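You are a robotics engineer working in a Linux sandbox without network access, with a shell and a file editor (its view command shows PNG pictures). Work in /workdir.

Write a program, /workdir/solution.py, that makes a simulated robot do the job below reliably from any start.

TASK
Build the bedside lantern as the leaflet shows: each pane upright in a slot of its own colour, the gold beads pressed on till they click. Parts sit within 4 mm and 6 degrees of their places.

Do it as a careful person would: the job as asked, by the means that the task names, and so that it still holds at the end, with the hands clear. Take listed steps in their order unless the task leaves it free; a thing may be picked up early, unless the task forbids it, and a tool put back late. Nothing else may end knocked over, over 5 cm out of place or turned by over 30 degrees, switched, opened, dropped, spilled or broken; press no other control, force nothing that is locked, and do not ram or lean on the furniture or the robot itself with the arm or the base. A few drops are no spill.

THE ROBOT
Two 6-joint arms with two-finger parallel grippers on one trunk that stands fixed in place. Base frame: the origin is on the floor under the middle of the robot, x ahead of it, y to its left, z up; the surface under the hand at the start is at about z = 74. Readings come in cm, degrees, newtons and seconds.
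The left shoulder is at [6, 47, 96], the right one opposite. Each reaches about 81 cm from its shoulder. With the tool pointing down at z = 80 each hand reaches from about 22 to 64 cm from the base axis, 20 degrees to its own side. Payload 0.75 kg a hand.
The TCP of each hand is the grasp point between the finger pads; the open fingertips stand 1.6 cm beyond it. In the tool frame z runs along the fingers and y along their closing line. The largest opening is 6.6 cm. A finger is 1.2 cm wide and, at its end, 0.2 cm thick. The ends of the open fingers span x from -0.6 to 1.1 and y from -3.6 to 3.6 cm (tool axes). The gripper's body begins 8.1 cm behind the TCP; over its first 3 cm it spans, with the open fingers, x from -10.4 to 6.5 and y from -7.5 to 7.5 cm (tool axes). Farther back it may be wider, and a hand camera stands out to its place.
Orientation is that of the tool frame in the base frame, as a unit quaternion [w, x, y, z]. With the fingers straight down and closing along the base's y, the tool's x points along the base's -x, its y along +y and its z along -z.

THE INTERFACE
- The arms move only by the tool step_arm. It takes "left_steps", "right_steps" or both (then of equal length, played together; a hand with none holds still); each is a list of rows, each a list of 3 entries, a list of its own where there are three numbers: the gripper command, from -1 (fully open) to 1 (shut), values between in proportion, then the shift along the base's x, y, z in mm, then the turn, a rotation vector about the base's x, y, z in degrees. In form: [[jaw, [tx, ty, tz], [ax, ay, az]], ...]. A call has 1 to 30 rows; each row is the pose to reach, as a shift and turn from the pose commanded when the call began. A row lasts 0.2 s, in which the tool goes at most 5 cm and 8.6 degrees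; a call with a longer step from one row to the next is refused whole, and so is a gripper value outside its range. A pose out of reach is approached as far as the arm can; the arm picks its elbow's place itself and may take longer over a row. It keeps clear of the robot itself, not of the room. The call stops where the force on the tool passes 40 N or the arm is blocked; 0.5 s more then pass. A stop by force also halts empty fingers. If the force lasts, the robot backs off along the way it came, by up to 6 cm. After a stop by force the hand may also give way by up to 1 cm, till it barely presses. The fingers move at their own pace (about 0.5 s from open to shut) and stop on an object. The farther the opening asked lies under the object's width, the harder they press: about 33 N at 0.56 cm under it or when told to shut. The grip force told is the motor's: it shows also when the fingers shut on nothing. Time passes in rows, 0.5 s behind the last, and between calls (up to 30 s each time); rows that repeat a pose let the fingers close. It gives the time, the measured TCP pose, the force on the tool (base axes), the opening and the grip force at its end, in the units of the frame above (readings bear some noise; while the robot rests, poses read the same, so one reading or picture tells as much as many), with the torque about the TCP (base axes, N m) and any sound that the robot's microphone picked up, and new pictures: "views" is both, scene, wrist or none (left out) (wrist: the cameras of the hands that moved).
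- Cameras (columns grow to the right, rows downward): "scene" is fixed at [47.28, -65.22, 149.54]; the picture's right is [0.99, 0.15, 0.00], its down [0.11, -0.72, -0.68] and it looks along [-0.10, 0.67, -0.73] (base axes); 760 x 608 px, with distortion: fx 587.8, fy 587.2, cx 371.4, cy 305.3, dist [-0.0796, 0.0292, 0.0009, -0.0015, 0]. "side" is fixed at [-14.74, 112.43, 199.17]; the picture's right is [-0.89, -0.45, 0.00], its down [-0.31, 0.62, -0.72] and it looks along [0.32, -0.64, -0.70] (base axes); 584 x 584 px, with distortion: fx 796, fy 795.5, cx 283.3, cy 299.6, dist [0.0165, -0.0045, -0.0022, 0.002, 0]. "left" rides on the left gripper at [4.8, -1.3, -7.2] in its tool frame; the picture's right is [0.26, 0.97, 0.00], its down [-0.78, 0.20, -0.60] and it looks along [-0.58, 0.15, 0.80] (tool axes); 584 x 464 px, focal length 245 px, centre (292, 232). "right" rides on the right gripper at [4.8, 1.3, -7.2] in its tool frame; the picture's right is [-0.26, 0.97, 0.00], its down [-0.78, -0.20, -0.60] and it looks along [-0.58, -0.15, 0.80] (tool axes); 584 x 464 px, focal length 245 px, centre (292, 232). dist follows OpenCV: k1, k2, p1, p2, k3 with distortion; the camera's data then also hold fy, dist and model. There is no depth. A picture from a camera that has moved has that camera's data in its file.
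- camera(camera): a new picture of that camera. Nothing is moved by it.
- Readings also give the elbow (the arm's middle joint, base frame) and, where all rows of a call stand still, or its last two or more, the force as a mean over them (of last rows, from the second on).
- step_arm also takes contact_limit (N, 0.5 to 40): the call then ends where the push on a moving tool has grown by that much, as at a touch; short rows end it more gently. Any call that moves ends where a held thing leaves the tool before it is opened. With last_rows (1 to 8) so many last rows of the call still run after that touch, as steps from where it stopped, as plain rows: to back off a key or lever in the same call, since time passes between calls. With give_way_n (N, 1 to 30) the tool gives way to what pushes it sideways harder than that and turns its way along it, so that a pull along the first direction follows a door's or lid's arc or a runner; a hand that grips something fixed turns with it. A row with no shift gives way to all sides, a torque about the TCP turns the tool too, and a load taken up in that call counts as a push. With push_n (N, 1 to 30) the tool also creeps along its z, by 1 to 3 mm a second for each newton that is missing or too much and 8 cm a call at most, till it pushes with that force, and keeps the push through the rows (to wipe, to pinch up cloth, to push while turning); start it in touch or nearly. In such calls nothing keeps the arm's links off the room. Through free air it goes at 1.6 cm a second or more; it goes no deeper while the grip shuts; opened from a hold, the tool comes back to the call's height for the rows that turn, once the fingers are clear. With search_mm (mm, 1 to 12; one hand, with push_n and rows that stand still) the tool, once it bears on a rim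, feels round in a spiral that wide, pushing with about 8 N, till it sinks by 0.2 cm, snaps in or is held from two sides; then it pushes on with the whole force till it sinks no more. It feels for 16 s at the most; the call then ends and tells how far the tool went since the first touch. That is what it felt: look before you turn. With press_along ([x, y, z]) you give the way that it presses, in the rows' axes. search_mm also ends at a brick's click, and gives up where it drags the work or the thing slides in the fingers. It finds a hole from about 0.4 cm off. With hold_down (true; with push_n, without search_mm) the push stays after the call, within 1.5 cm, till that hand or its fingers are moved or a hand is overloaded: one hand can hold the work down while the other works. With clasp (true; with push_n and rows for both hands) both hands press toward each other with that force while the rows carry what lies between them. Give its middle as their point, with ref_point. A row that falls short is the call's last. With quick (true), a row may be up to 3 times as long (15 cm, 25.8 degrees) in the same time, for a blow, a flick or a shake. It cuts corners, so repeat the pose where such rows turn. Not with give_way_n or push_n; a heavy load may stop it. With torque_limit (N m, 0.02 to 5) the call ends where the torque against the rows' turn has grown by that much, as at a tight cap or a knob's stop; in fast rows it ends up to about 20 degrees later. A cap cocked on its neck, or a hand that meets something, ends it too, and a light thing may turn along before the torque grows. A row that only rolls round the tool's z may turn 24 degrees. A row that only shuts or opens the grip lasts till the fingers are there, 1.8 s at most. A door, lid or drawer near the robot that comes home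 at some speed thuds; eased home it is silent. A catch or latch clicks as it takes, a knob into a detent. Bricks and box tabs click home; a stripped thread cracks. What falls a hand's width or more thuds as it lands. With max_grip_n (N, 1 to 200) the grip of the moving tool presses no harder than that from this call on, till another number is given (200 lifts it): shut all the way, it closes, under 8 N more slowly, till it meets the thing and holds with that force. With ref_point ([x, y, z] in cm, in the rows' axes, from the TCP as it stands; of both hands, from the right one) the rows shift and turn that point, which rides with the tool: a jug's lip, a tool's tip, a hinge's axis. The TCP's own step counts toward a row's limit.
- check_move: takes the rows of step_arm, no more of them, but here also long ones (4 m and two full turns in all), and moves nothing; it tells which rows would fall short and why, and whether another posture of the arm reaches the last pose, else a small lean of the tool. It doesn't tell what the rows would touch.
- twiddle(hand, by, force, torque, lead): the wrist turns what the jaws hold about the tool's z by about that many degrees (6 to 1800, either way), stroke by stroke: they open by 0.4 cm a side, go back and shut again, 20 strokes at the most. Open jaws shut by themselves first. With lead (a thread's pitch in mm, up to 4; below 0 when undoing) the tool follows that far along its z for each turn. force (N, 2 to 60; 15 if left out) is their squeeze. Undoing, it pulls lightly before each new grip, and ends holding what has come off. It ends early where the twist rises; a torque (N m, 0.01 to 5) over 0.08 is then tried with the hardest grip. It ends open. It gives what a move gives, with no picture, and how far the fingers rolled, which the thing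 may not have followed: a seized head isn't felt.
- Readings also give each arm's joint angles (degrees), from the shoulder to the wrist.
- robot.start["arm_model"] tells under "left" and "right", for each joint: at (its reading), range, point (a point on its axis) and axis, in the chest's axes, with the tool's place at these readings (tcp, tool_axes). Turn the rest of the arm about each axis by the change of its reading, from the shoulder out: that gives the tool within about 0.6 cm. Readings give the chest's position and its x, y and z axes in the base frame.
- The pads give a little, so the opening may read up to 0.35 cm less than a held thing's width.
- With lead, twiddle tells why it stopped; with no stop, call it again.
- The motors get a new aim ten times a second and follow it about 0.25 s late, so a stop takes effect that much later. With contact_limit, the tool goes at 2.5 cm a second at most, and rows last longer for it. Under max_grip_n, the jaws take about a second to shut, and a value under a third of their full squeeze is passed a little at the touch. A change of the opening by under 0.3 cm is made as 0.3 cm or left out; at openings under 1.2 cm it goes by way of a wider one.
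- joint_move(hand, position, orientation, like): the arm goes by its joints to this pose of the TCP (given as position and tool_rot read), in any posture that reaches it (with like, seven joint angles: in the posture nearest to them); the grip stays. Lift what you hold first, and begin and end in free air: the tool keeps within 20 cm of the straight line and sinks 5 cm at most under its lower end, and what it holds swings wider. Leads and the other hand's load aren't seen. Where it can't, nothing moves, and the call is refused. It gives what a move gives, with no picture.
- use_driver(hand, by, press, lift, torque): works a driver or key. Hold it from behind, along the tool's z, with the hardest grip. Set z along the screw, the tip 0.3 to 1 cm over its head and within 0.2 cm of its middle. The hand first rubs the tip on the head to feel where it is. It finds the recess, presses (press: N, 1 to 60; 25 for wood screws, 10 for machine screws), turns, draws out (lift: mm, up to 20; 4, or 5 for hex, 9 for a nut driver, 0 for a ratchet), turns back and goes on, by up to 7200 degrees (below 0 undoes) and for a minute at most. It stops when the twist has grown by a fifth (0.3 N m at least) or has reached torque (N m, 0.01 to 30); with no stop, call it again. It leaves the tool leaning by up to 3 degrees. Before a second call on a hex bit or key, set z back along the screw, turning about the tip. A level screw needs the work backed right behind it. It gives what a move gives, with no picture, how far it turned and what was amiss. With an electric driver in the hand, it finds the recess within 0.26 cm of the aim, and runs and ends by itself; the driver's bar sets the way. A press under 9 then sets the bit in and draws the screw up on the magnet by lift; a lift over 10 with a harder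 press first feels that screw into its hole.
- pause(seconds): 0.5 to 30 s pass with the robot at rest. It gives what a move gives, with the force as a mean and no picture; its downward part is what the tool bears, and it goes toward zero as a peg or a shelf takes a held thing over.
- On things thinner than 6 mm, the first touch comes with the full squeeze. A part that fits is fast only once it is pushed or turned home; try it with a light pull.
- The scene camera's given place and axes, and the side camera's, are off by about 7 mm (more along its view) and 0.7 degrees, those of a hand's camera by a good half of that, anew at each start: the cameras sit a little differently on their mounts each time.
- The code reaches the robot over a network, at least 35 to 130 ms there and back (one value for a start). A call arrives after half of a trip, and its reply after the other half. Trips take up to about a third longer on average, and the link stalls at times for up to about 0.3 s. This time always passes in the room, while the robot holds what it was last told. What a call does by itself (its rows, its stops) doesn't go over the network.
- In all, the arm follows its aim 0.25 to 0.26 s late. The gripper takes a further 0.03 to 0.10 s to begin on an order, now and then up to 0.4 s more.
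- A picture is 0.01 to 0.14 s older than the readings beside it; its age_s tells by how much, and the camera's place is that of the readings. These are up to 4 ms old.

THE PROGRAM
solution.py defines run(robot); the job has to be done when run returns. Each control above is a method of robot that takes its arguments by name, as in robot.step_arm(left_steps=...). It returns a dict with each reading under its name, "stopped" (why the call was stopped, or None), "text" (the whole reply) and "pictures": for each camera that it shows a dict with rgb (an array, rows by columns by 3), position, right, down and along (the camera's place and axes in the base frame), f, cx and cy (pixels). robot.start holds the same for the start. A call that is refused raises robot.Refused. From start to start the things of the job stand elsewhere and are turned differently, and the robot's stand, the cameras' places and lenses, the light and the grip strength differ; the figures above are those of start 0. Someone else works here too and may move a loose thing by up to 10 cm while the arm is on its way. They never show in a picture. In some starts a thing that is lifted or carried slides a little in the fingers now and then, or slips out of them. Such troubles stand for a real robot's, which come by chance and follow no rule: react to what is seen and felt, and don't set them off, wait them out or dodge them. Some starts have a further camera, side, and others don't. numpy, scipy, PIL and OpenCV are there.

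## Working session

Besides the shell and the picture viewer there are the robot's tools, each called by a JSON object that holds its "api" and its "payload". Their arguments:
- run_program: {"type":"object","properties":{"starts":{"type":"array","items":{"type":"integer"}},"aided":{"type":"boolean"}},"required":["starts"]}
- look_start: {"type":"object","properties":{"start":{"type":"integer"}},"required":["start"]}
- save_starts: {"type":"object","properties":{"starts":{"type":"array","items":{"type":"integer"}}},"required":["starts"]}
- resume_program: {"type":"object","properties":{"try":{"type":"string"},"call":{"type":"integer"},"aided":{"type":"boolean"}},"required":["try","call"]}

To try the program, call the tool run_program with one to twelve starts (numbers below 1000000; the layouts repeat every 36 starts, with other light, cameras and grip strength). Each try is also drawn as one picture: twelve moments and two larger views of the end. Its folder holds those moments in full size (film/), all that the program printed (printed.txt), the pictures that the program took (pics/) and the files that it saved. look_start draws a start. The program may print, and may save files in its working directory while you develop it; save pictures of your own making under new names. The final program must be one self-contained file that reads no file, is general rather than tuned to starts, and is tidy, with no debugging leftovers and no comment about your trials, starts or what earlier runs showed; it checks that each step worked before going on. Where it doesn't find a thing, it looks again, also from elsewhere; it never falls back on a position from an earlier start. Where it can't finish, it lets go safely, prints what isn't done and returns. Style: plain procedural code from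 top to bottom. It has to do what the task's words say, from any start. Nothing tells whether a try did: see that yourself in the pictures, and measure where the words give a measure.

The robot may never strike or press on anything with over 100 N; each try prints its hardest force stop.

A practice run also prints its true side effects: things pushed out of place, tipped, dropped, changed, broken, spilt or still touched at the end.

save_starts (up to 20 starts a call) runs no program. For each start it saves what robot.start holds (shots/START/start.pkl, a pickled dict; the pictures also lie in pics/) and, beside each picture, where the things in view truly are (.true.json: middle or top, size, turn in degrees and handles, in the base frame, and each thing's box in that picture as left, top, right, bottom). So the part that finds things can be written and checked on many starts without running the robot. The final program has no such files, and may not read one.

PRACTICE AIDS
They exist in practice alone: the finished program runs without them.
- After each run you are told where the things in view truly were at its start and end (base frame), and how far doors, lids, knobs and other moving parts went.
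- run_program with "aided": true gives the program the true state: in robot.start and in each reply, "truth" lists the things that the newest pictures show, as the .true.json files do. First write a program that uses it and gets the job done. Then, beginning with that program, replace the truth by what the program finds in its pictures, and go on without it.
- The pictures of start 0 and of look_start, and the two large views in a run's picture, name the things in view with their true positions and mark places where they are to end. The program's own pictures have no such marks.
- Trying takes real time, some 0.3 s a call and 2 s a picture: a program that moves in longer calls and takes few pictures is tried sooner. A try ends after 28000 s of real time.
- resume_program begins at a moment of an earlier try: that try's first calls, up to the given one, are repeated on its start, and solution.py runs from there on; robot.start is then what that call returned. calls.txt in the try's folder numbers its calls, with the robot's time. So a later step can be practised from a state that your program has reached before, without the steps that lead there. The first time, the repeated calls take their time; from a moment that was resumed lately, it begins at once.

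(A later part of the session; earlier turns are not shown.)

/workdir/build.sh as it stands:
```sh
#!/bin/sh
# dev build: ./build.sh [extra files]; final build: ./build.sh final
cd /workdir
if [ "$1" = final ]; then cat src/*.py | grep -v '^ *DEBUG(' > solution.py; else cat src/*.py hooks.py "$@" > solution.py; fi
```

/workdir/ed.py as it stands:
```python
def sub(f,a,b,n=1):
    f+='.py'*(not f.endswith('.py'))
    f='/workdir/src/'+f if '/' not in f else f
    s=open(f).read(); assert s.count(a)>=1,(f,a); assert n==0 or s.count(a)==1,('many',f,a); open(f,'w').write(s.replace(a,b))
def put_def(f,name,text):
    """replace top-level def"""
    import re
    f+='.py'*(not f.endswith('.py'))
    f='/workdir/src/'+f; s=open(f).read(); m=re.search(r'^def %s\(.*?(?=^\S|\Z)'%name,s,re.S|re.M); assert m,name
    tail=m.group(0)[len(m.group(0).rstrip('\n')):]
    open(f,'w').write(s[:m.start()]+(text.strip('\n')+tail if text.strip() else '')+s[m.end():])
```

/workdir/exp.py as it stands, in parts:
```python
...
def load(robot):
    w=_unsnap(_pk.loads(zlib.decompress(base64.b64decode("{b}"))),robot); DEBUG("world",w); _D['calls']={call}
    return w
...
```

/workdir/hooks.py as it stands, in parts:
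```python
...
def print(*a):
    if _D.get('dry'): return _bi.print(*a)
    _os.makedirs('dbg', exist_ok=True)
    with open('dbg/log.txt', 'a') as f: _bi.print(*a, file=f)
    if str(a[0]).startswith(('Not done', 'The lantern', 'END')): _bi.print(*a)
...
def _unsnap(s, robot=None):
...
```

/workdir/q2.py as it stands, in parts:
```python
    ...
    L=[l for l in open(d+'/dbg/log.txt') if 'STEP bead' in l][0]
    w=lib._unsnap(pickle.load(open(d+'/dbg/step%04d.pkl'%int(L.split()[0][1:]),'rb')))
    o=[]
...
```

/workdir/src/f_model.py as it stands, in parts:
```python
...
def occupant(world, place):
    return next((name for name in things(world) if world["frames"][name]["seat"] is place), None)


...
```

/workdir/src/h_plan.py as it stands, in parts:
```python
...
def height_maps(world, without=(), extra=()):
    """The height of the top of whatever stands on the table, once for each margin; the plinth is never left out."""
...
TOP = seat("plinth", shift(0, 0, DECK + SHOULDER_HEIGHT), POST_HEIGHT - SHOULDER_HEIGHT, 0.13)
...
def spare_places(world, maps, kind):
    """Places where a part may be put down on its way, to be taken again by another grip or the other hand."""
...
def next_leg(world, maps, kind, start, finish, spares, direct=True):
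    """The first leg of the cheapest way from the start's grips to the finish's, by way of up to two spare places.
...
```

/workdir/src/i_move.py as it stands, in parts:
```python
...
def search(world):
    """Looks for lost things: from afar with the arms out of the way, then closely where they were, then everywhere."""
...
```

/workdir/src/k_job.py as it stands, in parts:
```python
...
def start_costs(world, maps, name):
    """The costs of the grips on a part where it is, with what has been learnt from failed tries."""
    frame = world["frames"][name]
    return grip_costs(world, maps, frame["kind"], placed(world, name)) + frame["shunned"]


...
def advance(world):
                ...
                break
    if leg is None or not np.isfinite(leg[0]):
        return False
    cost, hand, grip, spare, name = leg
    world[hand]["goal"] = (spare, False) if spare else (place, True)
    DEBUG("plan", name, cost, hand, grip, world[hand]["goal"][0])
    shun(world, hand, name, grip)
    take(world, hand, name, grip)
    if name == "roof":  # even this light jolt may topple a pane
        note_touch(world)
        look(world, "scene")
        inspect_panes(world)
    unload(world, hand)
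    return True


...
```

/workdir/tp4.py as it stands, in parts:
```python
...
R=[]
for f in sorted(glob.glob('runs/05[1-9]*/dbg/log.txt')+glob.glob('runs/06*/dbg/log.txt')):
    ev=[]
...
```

```bash
cd /workdir; cat src/h_plan.py
```

```text
# ---------------------------------------------------------------- keeping clear of things

CELL, MAP_CORNER, MAP_CELLS = 0.25, np.array([0.0, -75.0]), (400, 600)
BARE, FINGERTIP, FINGER_BACK, BODY, TRAVEL = range(5)
MARGINS = ((0, 0), (0.25, 0.1), (0.5, 0.4), (1.25, 1.0), (2.0, 1.5))  # sideways and upward, for each of the above


def skin(points, spacing):
    """Points spread over the hull of the given ones."""
    n = int(2 * np.ptp(points, axis=0).max() / spacing) + 2
    shares = np.array([(i, j, n - i - j) for i in range(n + 1) for j in range(n + 1 - i)]) / n
    dense = np.vstack([points, *(shares @ points[ConvexHull(points).simplices])])
    return dense[np.unique(np.round(dense / spacing), axis=0, return_index=True)[1]]


FINGER_SKIN = np.vstack([box((-0.17, 0.33, 0.83), (-0.45, 0, 0.13), (1.65,)), skin(FINGER, 0.9)])  # with the tip's way as it shuts
GRIPPER_SKIN = np.vstack([skin(box(*b), 1.6) for b in GRIPPER_BOXES])
LINK_SKIN = skin(LINK_SHAPE["points"], 3.5)
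SKIN_MARGINS = np.r_[np.tile(np.where(FINGER_SKIN[:, 2] > -1.2, FINGERTIP, FINGER_BACK), 2),
                     np.full(len(GRIPPER_SKIN), BODY), np.full(2 * len(LINK_SKIN), TRAVEL)]
PART_SKINS = {kind: skin(KINDS[kind]["shape"]["points"], 1.2) for kind in KINDS if kind != "board"}


def height_maps(world, without=(), extra=()):
    """The height of the top of whatever stands on the table, once for each margin; the plinth is never left out."""
    bodies = [(kind_of(world, name)["shape"], placed(world, name)) for name in things(world)
              if (name == "plinth" or name not in without) and world["frames"][name]["parent"] not in HANDS]
    tops = np.full(MAP_CELLS, TABLE_HEIGHT - 2)
    for body, T in [*bodies, *extra, (ROBOT_DECK, np.eye(4))]:
        for piece in body["solids"]:
            points, planes = apply(T, piece["points"]), piece["planes"] @ inverse(T)
            corners = (points[:, :2] - MAP_CORNER) / CELL
            low, high = (np.clip(bound, 0, MAP_CELLS).astype(int) for bound in (corners.min(0), corners.max(0) + 2))
            inside = np.zeros(np.maximum(high - low, 1), np.uint8)
            cv2.fillConvexPoly(inside, cv2.convexHull((16 * (corners - low)[:, ::-1]).astype(np.int32)), 1, shift=4)
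            cells, planes = np.argwhere(inside[:high[0] - low[0], :high[1] - low[1]]) + low, planes[planes[:, 2] > 0.5]
            heights = -((cells * CELL + MAP_CORNER) @ planes[:, :2].T + planes[:, 3]) / planes[:, 2]
            tops[tuple(cells.T)] = np.maximum(tops[tuple(cells.T)], heights.min(1, initial=points[:, 2].max()))
    brushes = [cv2.getStructuringElement(cv2.MORPH_ELLIPSE, (2 * round(aside / CELL) + 1,) * 2) for aside, _ in MARGINS]
    return np.array([cv2.dilate(tops.astype(np.float32), brush) + above for brush, (_, above) in zip(brushes, MARGINS)])


def intrusion(maps, margins, points):
    """How far each point would have to rise to keep its margin."""
    cells = np.clip(np.round((points[..., :2] - MAP_CORNER) / CELL).astype(int), 0, np.array(MAP_CELLS) - 1)
    return maps[margins, cells[..., 0], cells[..., 1]] - points[..., 2]


def arm_points(world, hand, joints, gap):
    """Points on the fingers, the gripper and the links, in the order of SKIN_MARGINS."""
    frames = arm_frames(world, hand, joints)
    half = np.asarray(gap) / 2
    return np.concatenate([apply(frames[6] @ shift(0, half), FINGER_SKIN),
                           apply(frames[6] @ shift(0, -half), FINGER_SKIN * (1, -1, 1)), apply(frames[6], GRIPPER_SKIN),
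                           apply(frames[1], LINK_SKIN), apply(frames[2], LINK_SKIN)], axis=-2)


def loaded_points(world, hand, joints, gap=None):
    """Points on the arm and on what it holds."""
    points, name = arm_points(world, hand, joints, gap or world[hand]["gap"]), world[hand]["holds"]
    if name is None:
        return points
    held = arm_frames(world, hand, joints)[6] @ relative(world, name, hand)
    return np.concatenate([points, apply(held, PART_SKINS[world["frames"][name]["kind"]])], axis=-2)


def clearance(points, others):
    """For each set of points, how near it comes to the other points, up to 5."""
    return np.minimum(cKDTree(others.reshape(-1, 3)).query(points, distance_upper_bound=5)[0].min(-1), 5)


def strain(joints):
    """A cost for postures in which the arm is stretched or its wrist is straight or twisted far."""
    waist, shoulder, elbow, roll, wrist, spin = np.moveaxis(joints, -1, 0)
    excess = [(54 - elbow) / 16, (30 - wrist) / 15, (wrist - 100) / 20, np.abs(roll) / 110, (np.abs(spin) - 110) / 50]
    return np.sum(np.maximum(excess, 0) ** 2, axis=0)


# ---------------------------------------------------------------- ways to grip a part, and where they are possible

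def grip_set(period, height, width, azimuths, tilts, reach=1.0, cost=0.0, play=1.6):
    """Tool poses in a part's frame; each grip lists the poses that the part's symmetry makes alike.

    A tilt is the angle of the fingers to the part's axis; reach says how near to their tips they hold it.
    """
    return [{"tools": shift(0, 0, height) @ turn("z", azimuth + np.arange(0, 360, period)) @ turn("y", -tilt)
             @ FINGERS_DOWN @ shift(-0.3, 0, -reach), "width": width, "point": np.array([0, 0, height]),
             "opening": min(width + play, WIDEST), "cost": cost + (0.25 if tilt < 0 else 0) + ((abs(tilt) - 35) / 60) ** 2}
            for azimuth in azimuths for tilt in tilts]


TILTS = (-60, -45, -30, -15, 0, 15, 30, 45, 52, 60, 68)
STEEP = (-120, -90, -75, 75, 90, 105, 120, 135)
END_TO_END = {"tools": turn("z", np.arange(0, 360, 15)) @ shift(0, 0, BEAD_LENGTH / 2) @ turn("x", 90) @ shift(-0.3, 0, -1.25),
              "width": BEAD_LENGTH, "point": np.array([0, 0, BEAD_LENGTH / 2]), "opening": BEAD_LENGTH + 1.6, "cost": 0.3}
PANE_GRIPS = grip_set(180, 10.3, 0.52, [90], TILTS) + grip_set(180, 10.6, 5.63, [0], TILTS, cost=0.3)
POST_GRIPS = grip_set(15, 12.95, 0.67, [0], TILTS + STEEP)
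for height in (2.5, 6.5, 10.0):  # anywhere and by the very tips, for a part that has fallen
    for tilt, reach in ((45, 1.98), (60, 1.82), (75, 1.67), (90, 1.54), (120, 1.82)):
        PANE_GRIPS += grip_set(180, height, 5.63, [0], [tilt, -tilt], reach, cost=8.0)
        PANE_GRIPS += grip_set(180, height, 5.47, [-20, 20], [tilt, -tilt], reach - 1.1, cost=12.0)
        POST_GRIPS += grip_set(15, height, 1.65, [0], [tilt, -tilt], reach - 0.35, cost=8.0)
GRIPS = {
    "candle": grip_set(15, 3.8, 3.79, [0], TILTS + STEEP),
    "plinth": [{**grip, "tools": corner @ grip["tools"], "point": apply(corner, grip["point"])}
               for corner in CORNERS for grip in grip_set(15, 3.2, 1.87, [0], [35])],
    "post": POST_GRIPS,
    "roof": grip_set(60, 4.4, 2.17, [0, 15, 30, 45], TILTS[1:]),
    "bead": [*grip_set(15, 1.2, 1.75, [0], TILTS + STEEP, reach=1.25),
             *grip_set(15, 1.2, 1.75, [0], (-90, -60, 30, 60, 90), reach=1.4, cost=3.0, play=0.9),
             END_TO_END, {**END_TO_END, "tools": END_TO_END["tools"] @ shift(0.6, 0) @ turn("z", 180)}],
    **{colour + " pane": PANE_GRIPS for colour in FRAME}}


def touch_set(azimuths, tilts, offsets):
    """Tool poses in an upright pane's frame in which the shut fingertips rest on its top, and their costs: the flatter
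    they lie and the more squarely across it, the less they slip off."""
    azimuth, tilt, offset = np.reshape(np.meshgrid(azimuths, tilts, offsets), (3, -1))
    tools = shift(0, offset, PANE_HEIGHT) @ turn("z", azimuth) @ turn("y", -tilt) @ FINGERS_DOWN @ shift(-TIP)
    return tools, ((tilt - 60) / 20) ** 2 + 2 * np.sin(np.radians(azimuth)) ** 2 + 0.2 * offset ** 2


TOUCHES = touch_set(np.arange(0, 360, 7.5), (30, 45, 50, 55, 60, 65), np.linspace(-2.1, 2.1, 7))


def stances(world, maps, hand, kind, T, tools, opening, entry=(0, 0, 0)):
    """Rates tool poses (given in the frame T of a part at rest) that are reached and left straight from above.

    Returns their costs (infinite where impossible) and how far the hand must rise from each to travel with the part.
    """
    cost, rise = np.full(len(tools), np.inf), np.zeros(len(tools))
    joints = joints_for(world, hand, T @ tools)
    k = np.flatnonzero(within_limits(joints))
    points = arm_points(world, hand, joints[k], np.broadcast_to(opening, len(tools))[k])
    free = intrusion(maps, np.maximum(SKIN_MARGINS - 2, BARE), points).max(-1) < 0
    k, points = k[free], points[free]
    crowded = 8 * np.mean(intrusion(maps, np.minimum(SKIN_MARGINS + 1, TRAVEL), points) > 0, axis=-1)
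    for margins, toll in ((SKIN_MARGINS, 1.5), (np.maximum(SKIN_MARGINS - 1, FINGERTIP), 15)):
        crowded += toll * (intrusion(maps, margins, points).max(-1) > 0)
    load = intrusion(maps, TRAVEL, apply(T, PART_SKINS[kind]) + entry).max()
    rise[k] = np.maximum(intrusion(maps, TRAVEL, points + entry).max(-1), max(load, 3.5)) + 0.5
    above = joints_for(world, hand, shift(entry + rise[k, None] * UP) @ T @ tools[k])
    smooth = within_limits(above) & (np.abs(above - joints[k]).max(-1) < 60)
    slanted = ((T @ tools[k])[:, 2, 1] / 0.3) ** 2
    cost[k] = np.where(smooth, strain(joints[k]) + 0.3 * strain(above) + crowded + slanted, np.inf)
    return cost, rise


def grip_costs(world, maps, kind, T, entry=(0, 0, 0)):
    """For each hand and each grip of a kind of part, the cost of the best stance when the part has this pose."""
    grips = GRIPS[kind]
    tools = np.concatenate([grip["tools"] for grip in grips])
    openings = np.repeat([grip["opening"] for grip in grips], len(grips[0]["tools"]))
    costs = np.array([stances(world, maps, hand, kind, T, tools, openings, entry)[0] for hand in HANDS])
    return costs.reshape(2, len(grips), -1).min(2) + [grip["cost"] / 2 for grip in grips]


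# ---------------------------------------------------------------- seats: the places where parts are put

def seat(parent, T, depth=0.0, slack=0.3, entry=(0, 0, 0), toll=3.0):
    """depth: how far a part goes in; slack: how well to aim; entry: the side to come from; toll: the cost of a stay."""
    return {"parent": parent, "pose": T, "depth": depth, "slack": slack, "entry": np.array(entry, float), "toll": toll}


RING = seat("plinth", shift(0, 0, DECK), RING_RIM - DECK, 0.1)
SLOTS = [seat("plinth", T @ shift(0, 0, DECK), SOCKET_RIM - DECK, 0.1) for T in SIDES]
SOCKETS = [seat("plinth", T @ shift(0, 0, DECK), SOCKET_RIM - DECK, 0.12, 1.2 * T[:3, 0]) for T in CORNERS]
TOP = seat("plinth", shift(0, 0, DECK + SHOULDER_HEIGHT), POST_HEIGHT - SHOULDER_HEIGHT, 0.13)
PINS = [seat("plinth", TOP["pose"] @ T @ shift(0, 0, EAVES), TOP["depth"] - EAVES, 0.12) for T in CORNERS]
STANDS = {"post": [seat("board", T, 1.68, 0.12) for T in POST_STANDS],
          "pane": [seat("board", T, 1.45, 0.1) for T in PANE_STANDS]}
LANTERN = shape([solid(lathe([(9.75, 0), (9.75, DECK + POST_HEIGHT + 1)], 6), RED)])


def is_pinned(world):
    """Whether a bead keeps the roof from coming off."""
    return any(occupant(world, pin) for pin in PINS)


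def seat_entry(world, place):
    return placed(world, place["parent"])[:3, :3] @ place["entry"]


def seat_costs(world, maps, kind, place):
    return grip_costs(world, maps, kind, seat_pose(world, place), seat_entry(world, place))


def load_stances(world, maps, hand, place):
    """Rates the ways to put the held part in a place: costs, rises, and the turns of the part that they stand for."""
    name = world[hand]["holds"]
    turns = turn("z", np.arange(0, 360, kind_of(world, name)["period"]))
    tools = turns @ relative(world, hand, name)
    return *stances(world, maps, hand, world["frames"][name]["kind"], seat_pose(world, place), tools,
                    world[hand]["grip"]["opening"], seat_entry(world, place)), turns


def holes(world, kind):
    """The free seats in which a post or a pane can stand."""
    places = {"post": SOCKETS + STANDS["post"], "pane": SLOTS + STANDS["pane"]}.get(kind.split()[-1], [])
    return [place for place in places if occupant(world, place) is None]


def spare_places(world, maps, kind):
    """Places where a part may be put down on its way, to be taken again by another grip or the other hand."""
    places, board = holes(world, kind), placed(world, "board")
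    spots = shift(*np.reshape(np.meshgrid(np.arange(-17.5, 10, 1.5), np.arange(-36, 37, 1.5)), (2, -1)))
    spots = spots[np.abs(spots[:, 1, 3]) > 12 * (kind == "bead")]
    for rest in KINDS[kind]["rests"]:
        for T, toll in [(rest, 3.0)] if rest[2, 2] > 0.5 else [(turn("z", yaw) @ rest, 6.0) for yaw in range(0, 360, 45)]:
            footprint = apply(T, PART_SKINS[kind]) * (1, 1, 0)
            footprint += 0.6 * unit(footprint) + (MARGINS[TRAVEL][1] + 0.3) * UP
            free = spots[intrusion(maps, TRAVEL, apply(board @ spots, footprint)).max(-1) < 0]
            free = free[free[:, 0, 3] + footprint[:, 0].min() > BOARD_X[0]]
            far = np.array([np.linalg.norm((board @ free)[:, :2, 3] - SHOULDER[hand][:2], axis=1) for hand in HANDS])
            for k in {*np.abs(far - 44).argmin(1), far.max(0).argmin()} if len(free) else ():
                places.append(seat("board", free[k] @ T, toll=toll))
    return places


def next_leg(world, maps, kind, start, finish, spares, direct=True):
    """The first leg of the cheapest way from the start's grips to the finish's, by way of up to two spare places.

    Returns the cost of the whole way, the hand, the grip, and the spare place where the leg ends, if any.
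    """
    ends, rest = [finish], [0 if direct else np.inf]
    if spares:
        between = np.array([seat_costs(world, maps, kind, spare) for spare in spares])
        tolls = np.array([spare["toll"] for spare in spares])
        onward = tolls + (between + finish).min((1, 2))
        ends += list(between)
        rest += list(np.minimum(onward, tolls + ((between[:, None] + between).min((2, 3)) + onward).min(1)))
    costs = start + np.array(ends) + np.array(rest)[:, None, None]
    end, hand, grip = np.unravel_index(costs.argmin(), costs.shape)
    return costs.min(), HANDS[hand], GRIPS[kind][grip], ([None] + spares)[end]


# ---------------------------------------------------------------- paths and viewpoints

PARKED = {hand: np.array([side * -20.0, -38, 126, 0, 72, 0]) for hand, side in zip(HANDS, (1, -1))}


def is_parked(world, hand):
    return np.abs(world[hand]["joints"] - PARKED[hand]).max() < 5


def raised(world, hand, joints, height):
    """Joint angles with the tool at least this high, and drawn in as far as the arm's reach demands."""
    T = arm_frames(world, hand, joints)[6]
    inward = unit((SHOULDER[hand] - T[:3, 3]) * (1, 1, 0)) * np.arange(20.0)[:, None]
    options = joints_for(world, hand, shift(inward + UP * max(height - T[2, 3], 0)) @ T)
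    lifted = options[np.argmax(options[:, 2] > min(joints[2], 34) - 0.5)]
    return lifted if within_limits(lifted) and abs(lifted[3] - joints[3]) < 45 else np.r_[lifted[:3], joints[3:]]


def through(waypoints, pace=1.0):
    """Joint angles in short even steps from the first waypoint through the others."""
    steps = []
    for a, b in zip(waypoints, waypoints[1:]):
        fine = chain(np.linspace(a, b, 9))[6]
        moves = untwist(inverse(fine[:-1]) @ fine[1:]).reshape(8, 2, 3)
        count = max(8 * np.max(np.linalg.norm(moves, axis=2) / (3.0, 6.0)), np.abs(b - a).max() / 7) / pace
        if np.abs(b - a).max() > 0.01:
            steps += list(np.linspace(a, b, int(count) + 2)[1:])
    return np.array(steps or waypoints[-1:])


def ways(world, hand, goal):
    """Lists of waypoints worth trying: ever higher, straight or by the parking place, then with a step aside first."""
    start = world[hand]["joints"]
    for between in ([], [PARKED[hand]]):
        for height in (0, 86, 90, 95, 100, 106, 112, 118):
            yield [start, *(raised(world, hand, joints, height) for joints in (start, *between, goal)), goal]
    for aside in start + world["random"].normal(size=(30, 6)) * (8, 8, 8, 4, 4, 0):
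        if within_limits(aside):
            yield [start, aside, *(raised(world, hand, joints, 103) for joints in (aside, goal)), goal]


def route(world, maps, hand, goal, margin=TRAVEL):
    """Steps in joint angles that take the hand and its load to the goal, over things and past the other arm."""
    other, here = (loaded_points(world, arm, world[arm]["joints"]) for arm in (OTHER[hand], hand))
    excused, room = max(intrusion(maps, margin, here).max(), 0), min(clearance(here, other) - 0.3, 1.5 + 0.7 * margin)
    is_far = np.linalg.norm((chain(goal)[6] - world[hand]["read"])[:2, 3]) > 5
    for way in ways(world, hand, goal):
        first, across = through(way[:2]), through(way[1:-1])
        steps = np.vstack([first, across, through(way[-2:])])
        points, number = loaded_points(world, hand, steps), np.arange(len(steps)) - len(first)
        is_low = is_far and points[(number >= 0) & (number < len(across)), :, 2].min() < TABLE_HEIGHT + 8
        is_clear = np.all(intrusion(maps, margin, points).max(-1) < 0.3 + excused * (number < 0))
        if is_clear and not is_low and clearance(points, other).min() > room:
            return steps
    return None


def viewpoints(world, maps, hand, target, wish):
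    """Joint angles from which the hand's camera sees the target, and how far each is from the wish.

    The wish is (azimuth, elevation, distance, roll) of the line of sight; an azimuth may be given with alternatives.
    """
    views = np.reshape(np.meshgrid(np.arange(-180, 180, 15), (20, 32, 45, 58, 72), (15, 19, 24, 30, 37),
                                   (0, 60, -60, 150, -150)), (4, -1))
    mount = world["frames"][hand + " camera"]["pose"]
    along = mount[:3, :3] @ unit(np.array([0, -0.35, 1]))
    across = unit(np.cross((0, 1, 0), along))
    sight = pose(np.array([across, np.cross(along, across), along]).T, mount[:3, 3])
    tools = (shift(target) @ turn("z", views[0]) @ turn("y", views[1] - 90) @ FINGERS_DOWN @ turn("z", views[3])
             @ shift(0, 0, -views[2]) @ inverse(sight))
    joints = joints_for(world, hand, tools)
    cost = (np.min(wrap(views[0] - np.reshape(wish[0], (-1, 1))) ** 2, axis=0) / 35 ** 2 + ((views[1] - wish[1]) / 25) ** 2
            + ((views[2] - wish[2]) / 9) ** 2 + (wrap(views[3] - wish[3]) / 70) ** 2 + 0.5 * strain(joints))
    k = np.flatnonzero(within_limits(joints) & (tools[:, 0, 3] > 22))
    k = k[np.argsort(cost[k])][:250]
    k = k[intrusion(maps, TRAVEL, loaded_points(world, hand, joints[k], WIDEST)).max(-1) < -0.5]
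    return joints[k], cost[k]


def hidden_share(world, hand, joints, points, bodies):
    """The share of the points that the bodies would hide from the hand's camera."""
    eye = apply(arm_frames(world, hand, joints)[6], world["frames"][hand + " camera"]["pose"][:3, 3])
    return np.mean(cast(bodies, eye, unit(points - eye))[0] < np.linalg.norm(points - eye, axis=1) - 1.5)
```

```bash
cd /workdir; cat lib.py; cat hooks.py; cat resume.py; ls; ls runs* 2>/dev/null | tail -20
```

```text
import pickle,glob,sys,time,json,os
for _f in sorted(glob.glob('/workdir/src/*.py')): exec(compile(open(_f).read(),_f,'exec'))
np.set_printoptions(linewidth=200,suppress=True,precision=2)
class Still:
    def __init__(s,start): s.start=start
def start_of(n):
    d=pickle.load(open(f'/workdir/shots/{n}/start.pkl','rb'))
    d['truth']=max((json.load(open(f))['things'] for f in glob.glob(f'/workdir/shots/{n}/pics/*.true.json')),key=len); return d
def mkview(p,c): v=prepare(p); v['camera']=c+' camera'; return v
def overlay(world,view,scale=1,wanted=None):
    im=cv2.resize(np.clip(255*(view['rgb']/255)**.8,0,255).astype(np.uint8)[...,::-1],None,fx=scale,fy=scale,interpolation=cv2.INTER_CUBIC).copy()
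    s=samples(world,view,wanted or things(world),3,400)
    if s is not None:
        o,l=edge_candidates(view,s,2); w=(l*np.exp(-.5*(o/.9)**2)).sum(1)
        for i,(p,n) in enumerate(zip(s['pixel'],s['normal'])):
            t=np.array([n[1],-n[0]])*.7
            cv2.line(im,tuple((((p-t+.5)*scale-.5)*16).astype(int)),tuple((((p+t+.5)*scale-.5)*16).astype(int)),(0,255,0) if w[i]>.15 else (255,0,255),1,cv2.LINE_AA,4)
    return im[::-1,::-1].copy() if view['camera'][0] in 'lr' else im
def grid(ims,cols,out='/workdir/v/a.png'):
    H=max(i.shape[0] for i in ims);W=max(i.shape[1] for i in ims)
    ims=[np.pad(i,((0,H-i.shape[0]),(0,W-i.shape[1]),(0,0))) for i in ims]
    while len(ims)%cols: ims.append(ims[0]*0)
    cv2.imwrite(out,np.vstack([np.hstack(ims[i:i+cols]) for i in range(0,len(ims),cols)]))
def true_board(tr):
    posts=[t for t in tr if t['name']=='lantern post']; panes=[t for t in tr if 'pane' in t['name']]
    A=np.vstack([POST_STANDS[:,:2,3],PANE_STANDS[:,:2,3]])[[0,1,2,3,4,5,8,7,6,10,9,11]]
    Bp=np.array([t['centre'][:2] for t in posts+panes])
    a0,b0=A.mean(0),Bp.mean(0); H=(A-a0).T@(Bp-b0); yaw=np.degrees(np.arctan2(H[0,1]-H[1,0],H[0,0]+H[1,1]))
    return shift(b0[0],b0[1],74.6)@turn('z',yaw)@shift(-a0[0],-a0[1])
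def fs(f): return ' '.join('%s:%.2f/%d'%(k.replace(' ',''),*v) for k,v in sorted(f.items()))
def DEBUG(*a): pass


# ---- development hooks (never in the final file)
import pickle as _pk, time as _tm, os as _os
_D = {'w': None, 'log': [], 'n': 0, 'calls': 0, 't0': _tm.process_time(), 'time': 0, 'truth': None}
np.set_printoptions(linewidth=250, suppress=True, precision=2)
import builtins as _bi
def print(*a):
    if _D.get('dry'): return _bi.print(*a)
    _os.makedirs('dbg', exist_ok=True)
    with open('dbg/log.txt', 'a') as f: _bi.print(*a, file=f)
    if str(a[0]).startswith(('Not done', 'The lantern', 'END')): _bi.print(*a)
_ALL = [RING] + SLOTS + SOCKETS + [TOP] + PINS + STANDS['post'] + STANDS['pane']
def _pname(p):
    for k, q in enumerate(_ALL):
        if q is p: return (['ring'] + ['slot%d' % i for i in range(6)] + ['socket%d' % i for i in range(6)] + ['top'] + ['pin%d' % i for i in range(6)] + ['stand%d' % (i % 6) for i in range(12)])[k]
    return None if p is None else 'spare%s' % p['pose'][:3, 3].round(0)
def _snap(w):
    fr = {k: dict(f, seat=next((i for i, q in enumerate(_ALL) if q is f.get('seat')), f.get('seat'))) for k, f in w['frames'].items()}
    return {**{k: v for k, v in w.items() if k not in ('robot', 'frames')}, 'frames': fr, 'order': []}
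def _unsnap(s, robot=None):
    for f in s['frames'].values():
        for k, v in dict(fast=True, seat=None, sightings=0, misses=0, evidence=0, inspections=0, mendings=0, clicked=False, shunned=0, searches=0, finder=None, tipped=0, checked=False).items(): f.setdefault(k, v)
        if isinstance(f.get('seat'), int): f['seat'] = _ALL[f['seat']]
    s['robot'] = robot; s['order'] = []; s.setdefault('dragged', np.eye(4)); s.setdefault('refuted', []); s.setdefault('begun', False)
    for h in HANDS:
        s[h].setdefault('clicked', False)
        if 'goal' in s[h]: s[h]['goal'] = (next((q for q in _ALL if q['parent'] == s[h]['goal'][0]['parent'] and np.allclose(q['pose'], s[h]['goal'][0]['pose'])), s[h]['goal'][0]), s[h]['goal'][1])
    return s
class _Stop(Exception): pass
if 'run' in globals():
    _run = run
    def run(robot):
        try: _run(robot)
        except _Stop: print('END by dev stop')
class _Spy:
    def __init__(s, r): s.r = r; s.start = r.start; s.Refused = r.Refused
    def __getattr__(s, k):
        def f(**a):
            if _D['calls'] > _D.get('limit', 2500): _pk.dump(_D['log'], open('dbg/moves.pkl', 'wb')); raise _Stop()
            _D['calls'] += 1; o = getattr(s.r, k)(**a); _D['time'] = o.get('time_s', _D['time'])
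            if o.get('truth'): _D['truth'] = o['truth']; _D['seen'] = o['truth'] + [t for t in _D.get('seen', []) if all(np.linalg.norm(np.subtract(t['centre'], u['centre'])) > 1.5 for u in o['truth'])]
            if k == 'camera': _D['pic'] = {x: y for x, y in o['pictures'][a['camera']].items() if x != 'rgb'}
            extra = [l for l in o['text'].split('\n') if l and not l.startswith(('left', 'right', 'chest', 'time_s')) and 'stops so far' not in l] if k != 'camera' else []
            if extra: print('   #%d %s: %s' % (_D['calls'], k, ' | '.join(extra)[:400]))
            return o
        return f
def DEBUG(tag, *a):
    w = _D['w']; c = '#%d' % _D['calls']
    if tag == '': pass
    elif tag == 'world':
        _D['w'] = a[0]; a[0]['robot'] = _Spy(a[0]['robot']); _os.makedirs('dbg', exist_ok=True)
    elif tag == 'play':
        _D['log'].append((_D['calls'], a[0], np.array(a[1]), w[a[0]]['joints'].copy(), w[a[0]]['force'], w[a[0]]['gap'], _D.get('ctx')))
    elif tag == 'look':
        if not _D.get('dry'): _pk.dump((_snap(w), _D['pic'], a[0]['camera'], list(a[1])), open('dbg/look%04d.pkl' % _D['calls'], 'wb'))
        _D['before'] = {k: placed(w, k) for k in things(w)}; _D['cam'] = placed(w, a[0]['camera'])
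    elif tag == 'looked':
        f = a[1]; held = [w[h]['holds'] for h in HANDS if w[h]['holds']]; o = ''
        for k in held:
            h = w['frames'][k]['parent']
            o += ' %s %.2f/%d d%s sd %.2f' % (k, *f.get(k, (0, 0)), (inverse(placed(w, 'plinth')) @ placed(w, k))[:3, 3] - (inverse(_D['before']['plinth']) @ _D['before'][k])[:3, 3], doubt_between(w, k, 'plinth', placed(w, k)[:3, 3]))
        print('  %s look %s n%d mean %.2f%s%s' % (c, a[0]['camera'][:5], len(f), np.mean([x[0] for x in f.values()] or 0), o, ''.join(' LOW %s %.2f/%d' % (k, *x) for k, x in f.items() if x[0] < .38 and x[1] >= 12)))
    elif tag == 'step':
        print('%s t=%.0f cpu=%.0f STEP %s %s' % (c, _D['time'], _tm.process_time() - _D['t0'], a[0], _pname(a[1])))
        if not _D.get('dry') and not missing(w, 'plinth'):
            o = ''
            for sl in SLOTS:
                k = occupant(w, sl); c0 = apply(seat_pose(w, sl), (0, 0, 5.8))
                tt = [t['tilt'] for t in _D.get('seen', []) if 'pane' in t['name'] and np.linalg.norm(c0 - t['centre']) < 2.5]
                o += '     . ' if k is None else ' %4.1f/%s' % (np.degrees((inverse(seat_pose(w, sl)) @ placed(w, k))[0, 2]), tt[0] if tt else '?')
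            if o.strip(' .'): print('   leans t=%4.0f' % _D['time'], o)
        if not _D.get('dry'): _pk.dump(_snap(w), open('dbg/step%04d.pkl' % _D['calls'], 'wb')); _pk.dump(_D['log'], open('dbg/moves.pkl', 'wb'))
    elif tag == 'plan':
        g = a[3]
        if isinstance(g, dict): print(' plan %s cost %.2f %s width %.2f tilt %.0f -> %s' % (a[0], a[1], a[2], g['width'], np.degrees(np.arctan2(-g['tools'][0][2, 0], -g['tools'][0][2, 2])), _pname(a[4])))
        else: print(' no plan')
    elif tag == 'end': _pk.dump(_D['log'], open('dbg/moves.pkl', 'wb')); _pk.dump(_snap(w), open('dbg/end.pkl', 'wb')); print('END t=%.0f cpu=%.0f calls=%d' % (_D['time'], _tm.process_time() - _D['t0'], _D['calls']))
    elif tag == 'tipped': print('  %s TIPPED' % c, *a)
    elif tag in ('stroke', 'lean'): print(' ' + tag, *a)
    elif tag == 'inspect': print(' inspect', *a)
    elif tag == 'rescue': print(' rescue %s later %.1f now %.1f way %.1f' % a)
    elif tag == 'drag': print(' drag', np.array(a[0]), *a[1:])
    elif tag == 'settle': print('    settle', a[1])
    elif tag == 'lower': print('   %s lower %.2f stalls %s F %s' % (c, a[1], a[2], w[a[0]]['force']))
    elif tag == 'press': print('   %s press %.0f at %s F %s' % (c, a[1], a[2], w[a[0]]['force']))
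    elif tag == 'put': print(' put', a[0], untwist(twist(w['error'][w['frames'][a[0]]['slot']])), 'plinth', untwist(inverse(placed(w, 'board')) @ placed(w, 'plinth')))
    elif tag == 'ends': print('    ends', a[0], a[1][:5], np.array(a[2]).ravel(), '%.1f' % a[3])
    else: print('    found?', tag, a[0][:5], '%.2f %.2f/%d' % a[1:4], a[4])
def doubt_between(world, name, other, point):
    """Largest spread of a point that rides with one frame, as seen from another."""
    J = np.c_[np.eye(3), np.radians(np.cross(point, np.eye(3)))] @ (motion(world, name) - motion(world, other))
    return np.sqrt(np.linalg.eigvalsh(J[:2] @ world["cov"] @ J[:2].T)[-1])


# python3 resume.py RUN CALL [limit] : builds solution.py that goes on from dbg/step<CALL>.pkl
import sys,base64,zlib,os
run,call=sys.argv[1],int(sys.argv[2])
b=base64.b64encode(zlib.compress(open(f'runs/{run}/dbg/step{call:04d}.pkl','rb').read())).decode()
open('x.py','w').write(f'''
import base64,zlib
_D['calls']={call}; _D['limit']={int(sys.argv[3]) if len(sys.argv)>3 else 2500}
def new_world(robot): return _unsnap(_pk.loads(zlib.decompress(base64.b64decode("{b}"))),robot)
def survey(world): pass
def find_board(world): return True
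''')
os.system('./build.sh x.py')
G.json
after.txt
bd1.py
bd2.py
bd3.py
before.txt
body.py
body1.py
body2.py
body3.py
body4.py
build.sh
cal.pkl
cams.pkl
dall.sh
dbg
dev.py
drop.py
dry.py
dv.py
e1.py
e2.py
e3.py
e4.py
e5.py
e5b.py
ed.py
en1.py
ev.py
ex_aim.py
ex_ov.py
ex_rel.py
exp.py
geo.py
head.py
head2.py
hooks.py
kin.py
lean.py
lg.sh
lib.py
lim.py
ls1.py
m1.py
m2.py
m3.py
m4.py
m5.py
m6.py
m7.py
mo.py
mont.py
mv.py
old
ph.py
pics
pr.py
q1.py
q2.py
resume.py
rg.py
runs
sc1.py
shots
solution.py
spy.py
src
st1.py
st2.py
st3.py
st4.py
st5.py
start0
t1.py
t2.py
t3.py
t4.py
t5.py
tmp.py
tp.py
tp2.py
tp3.py
tp4.py
truth_all.py
v
vl.py
vz.py
w52.py
w98.py
why.py
why2.py
wl.py
x.py
052_start9
053_start0
053_start1
053_start14
053_start17
053_start62
053_start9
054_start107
054_start75
054_start76
054_start77
054_start80
054_start81
054_start82
054_start83
054_start84
054_start85
054_start87
054_start88
055_start85
```

```bash
cd /workdir; export OMP_NUM_THREADS=1 OPENBLAS_NUM_THREADS=1; python3 - <<'E'
from ed import *
sub('k_job','''    if name == "roof":  # even this light jolt may topple a pane
''','''    if name == "roof" and not spare:  # even this light jolt may topple a pane
''')
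E
cat > rs1.py <<'E'
from lib import *
import re
exec(open('hooks.py').read().split("class _Stop")[0].replace("def print(","def _print("))
seen=set()
for d in sorted(glob.glob('runs/042_*')+glob.glob('runs/051_*')+glob.glob('runs/054_*')):
    n=int(d.split('start')[1])%36
    if n in seen: continue
    t=open(d+'/dbg/log.txt').read()
    m=re.search(r'#(\d+) t=\S+ cpu=\S+ STEP bead',t)
    if not m: continue
    seen.add(n)
    w=_unsnap(pickle.load(open(d+'/dbg/step%04d.pkl'%int(m.group(1)),'rb')))
    if not occupant(w,TOP): print(d,'no roof'); continue
    maps=height_maps(w,['roof']); costs=start_costs(w,maps,'roof'); sp=spare_places(w,maps,'roof')
    leg=next_leg(w,maps,'roof',costs,costs,sp,direct=False)
    print(d[5:],n,len(sp),'%.1f'%leg[0],leg[1],None if leg[3] is None else leg[3]['pose'][:2,3])
E
python3 rs1.py
```

```text
042_start50 14 2 3.3 right [  5. -30.]
042_start53 17 2 3.7 right [  0.5 -30. ]
042_start54 18 2 3.3 right [  2. -30.]
042_start55 19 2 4.1 right [  0.5 -36. ]
042_start56 20 2 3.3 right [  5. -30.]
042_start57 21 2 3.5 right [  0.5 -36. ]
042_start58 22 2 3.5 right [  5. -30.]
042_start59 23 2 5.6 right [  0.5 -36. ]
042_start60 24 2 5.5 right [  0.5 -36. ]
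042_start61 25 2 3.3 right [  2.  -22.5]
042_start63 27 2 6.1 right [  0.5 -36. ]
042_start78 6 2 3.9 right [  5. -27.]
051_start64 28 2 5.9 right [  0.5 -36. ]
051_start65 29 2 3.3 right [  0.5 -22.5]
051_start66 30 2 5.5 right [  0.5 -36. ]
051_start67 31 2 3.6 right [  2. -24.]
051_start68 32 2 4.1 right [  0.5 -36. ]
051_start69 33 2 3.6 right [  0.5 -22.5]
051_start70 34 2 4.1 right [  0.5 -36. ]
051_start72 0 2 3.6 right [  0.5 -22.5]
051_start73 1 2 3.7 right [  0.5 -22.5]
051_start74 2 2 4.2 right [  2.  -31.5]
051_start79 7 2 3.6 right [  0.5 -36. ]
051_start98 26 2 3.5 right [  0.5 -36. ]
054_start107 35 1 3.0 right [  5. -36.]
054_start75 3 2 3.5 right [  0.5 -25.5]
054_start76 4 2 3.3 right [  3.5 -21. ]
054_start77 5 2 3.6 right [  2. -30.]
054_start80 8 2 3.7 right [  2. -24.]
054_start81 9 2 3.3 right [  0.5 -30. ]
054_start82 10 2 3.3 right [  0.5 -31.5]
054_start83 11 2 4.0 right [  2.  -25.5]
054_start84 12 2 3.2 right [  8.  -31.5]
054_start85 13 2 4.0 right [  0.5 -36. ]
054_start87 15 2 4.1 right [  0.5 -36. ]
054_start88 16 2 5.7 right [  0.5 -28.5]
```

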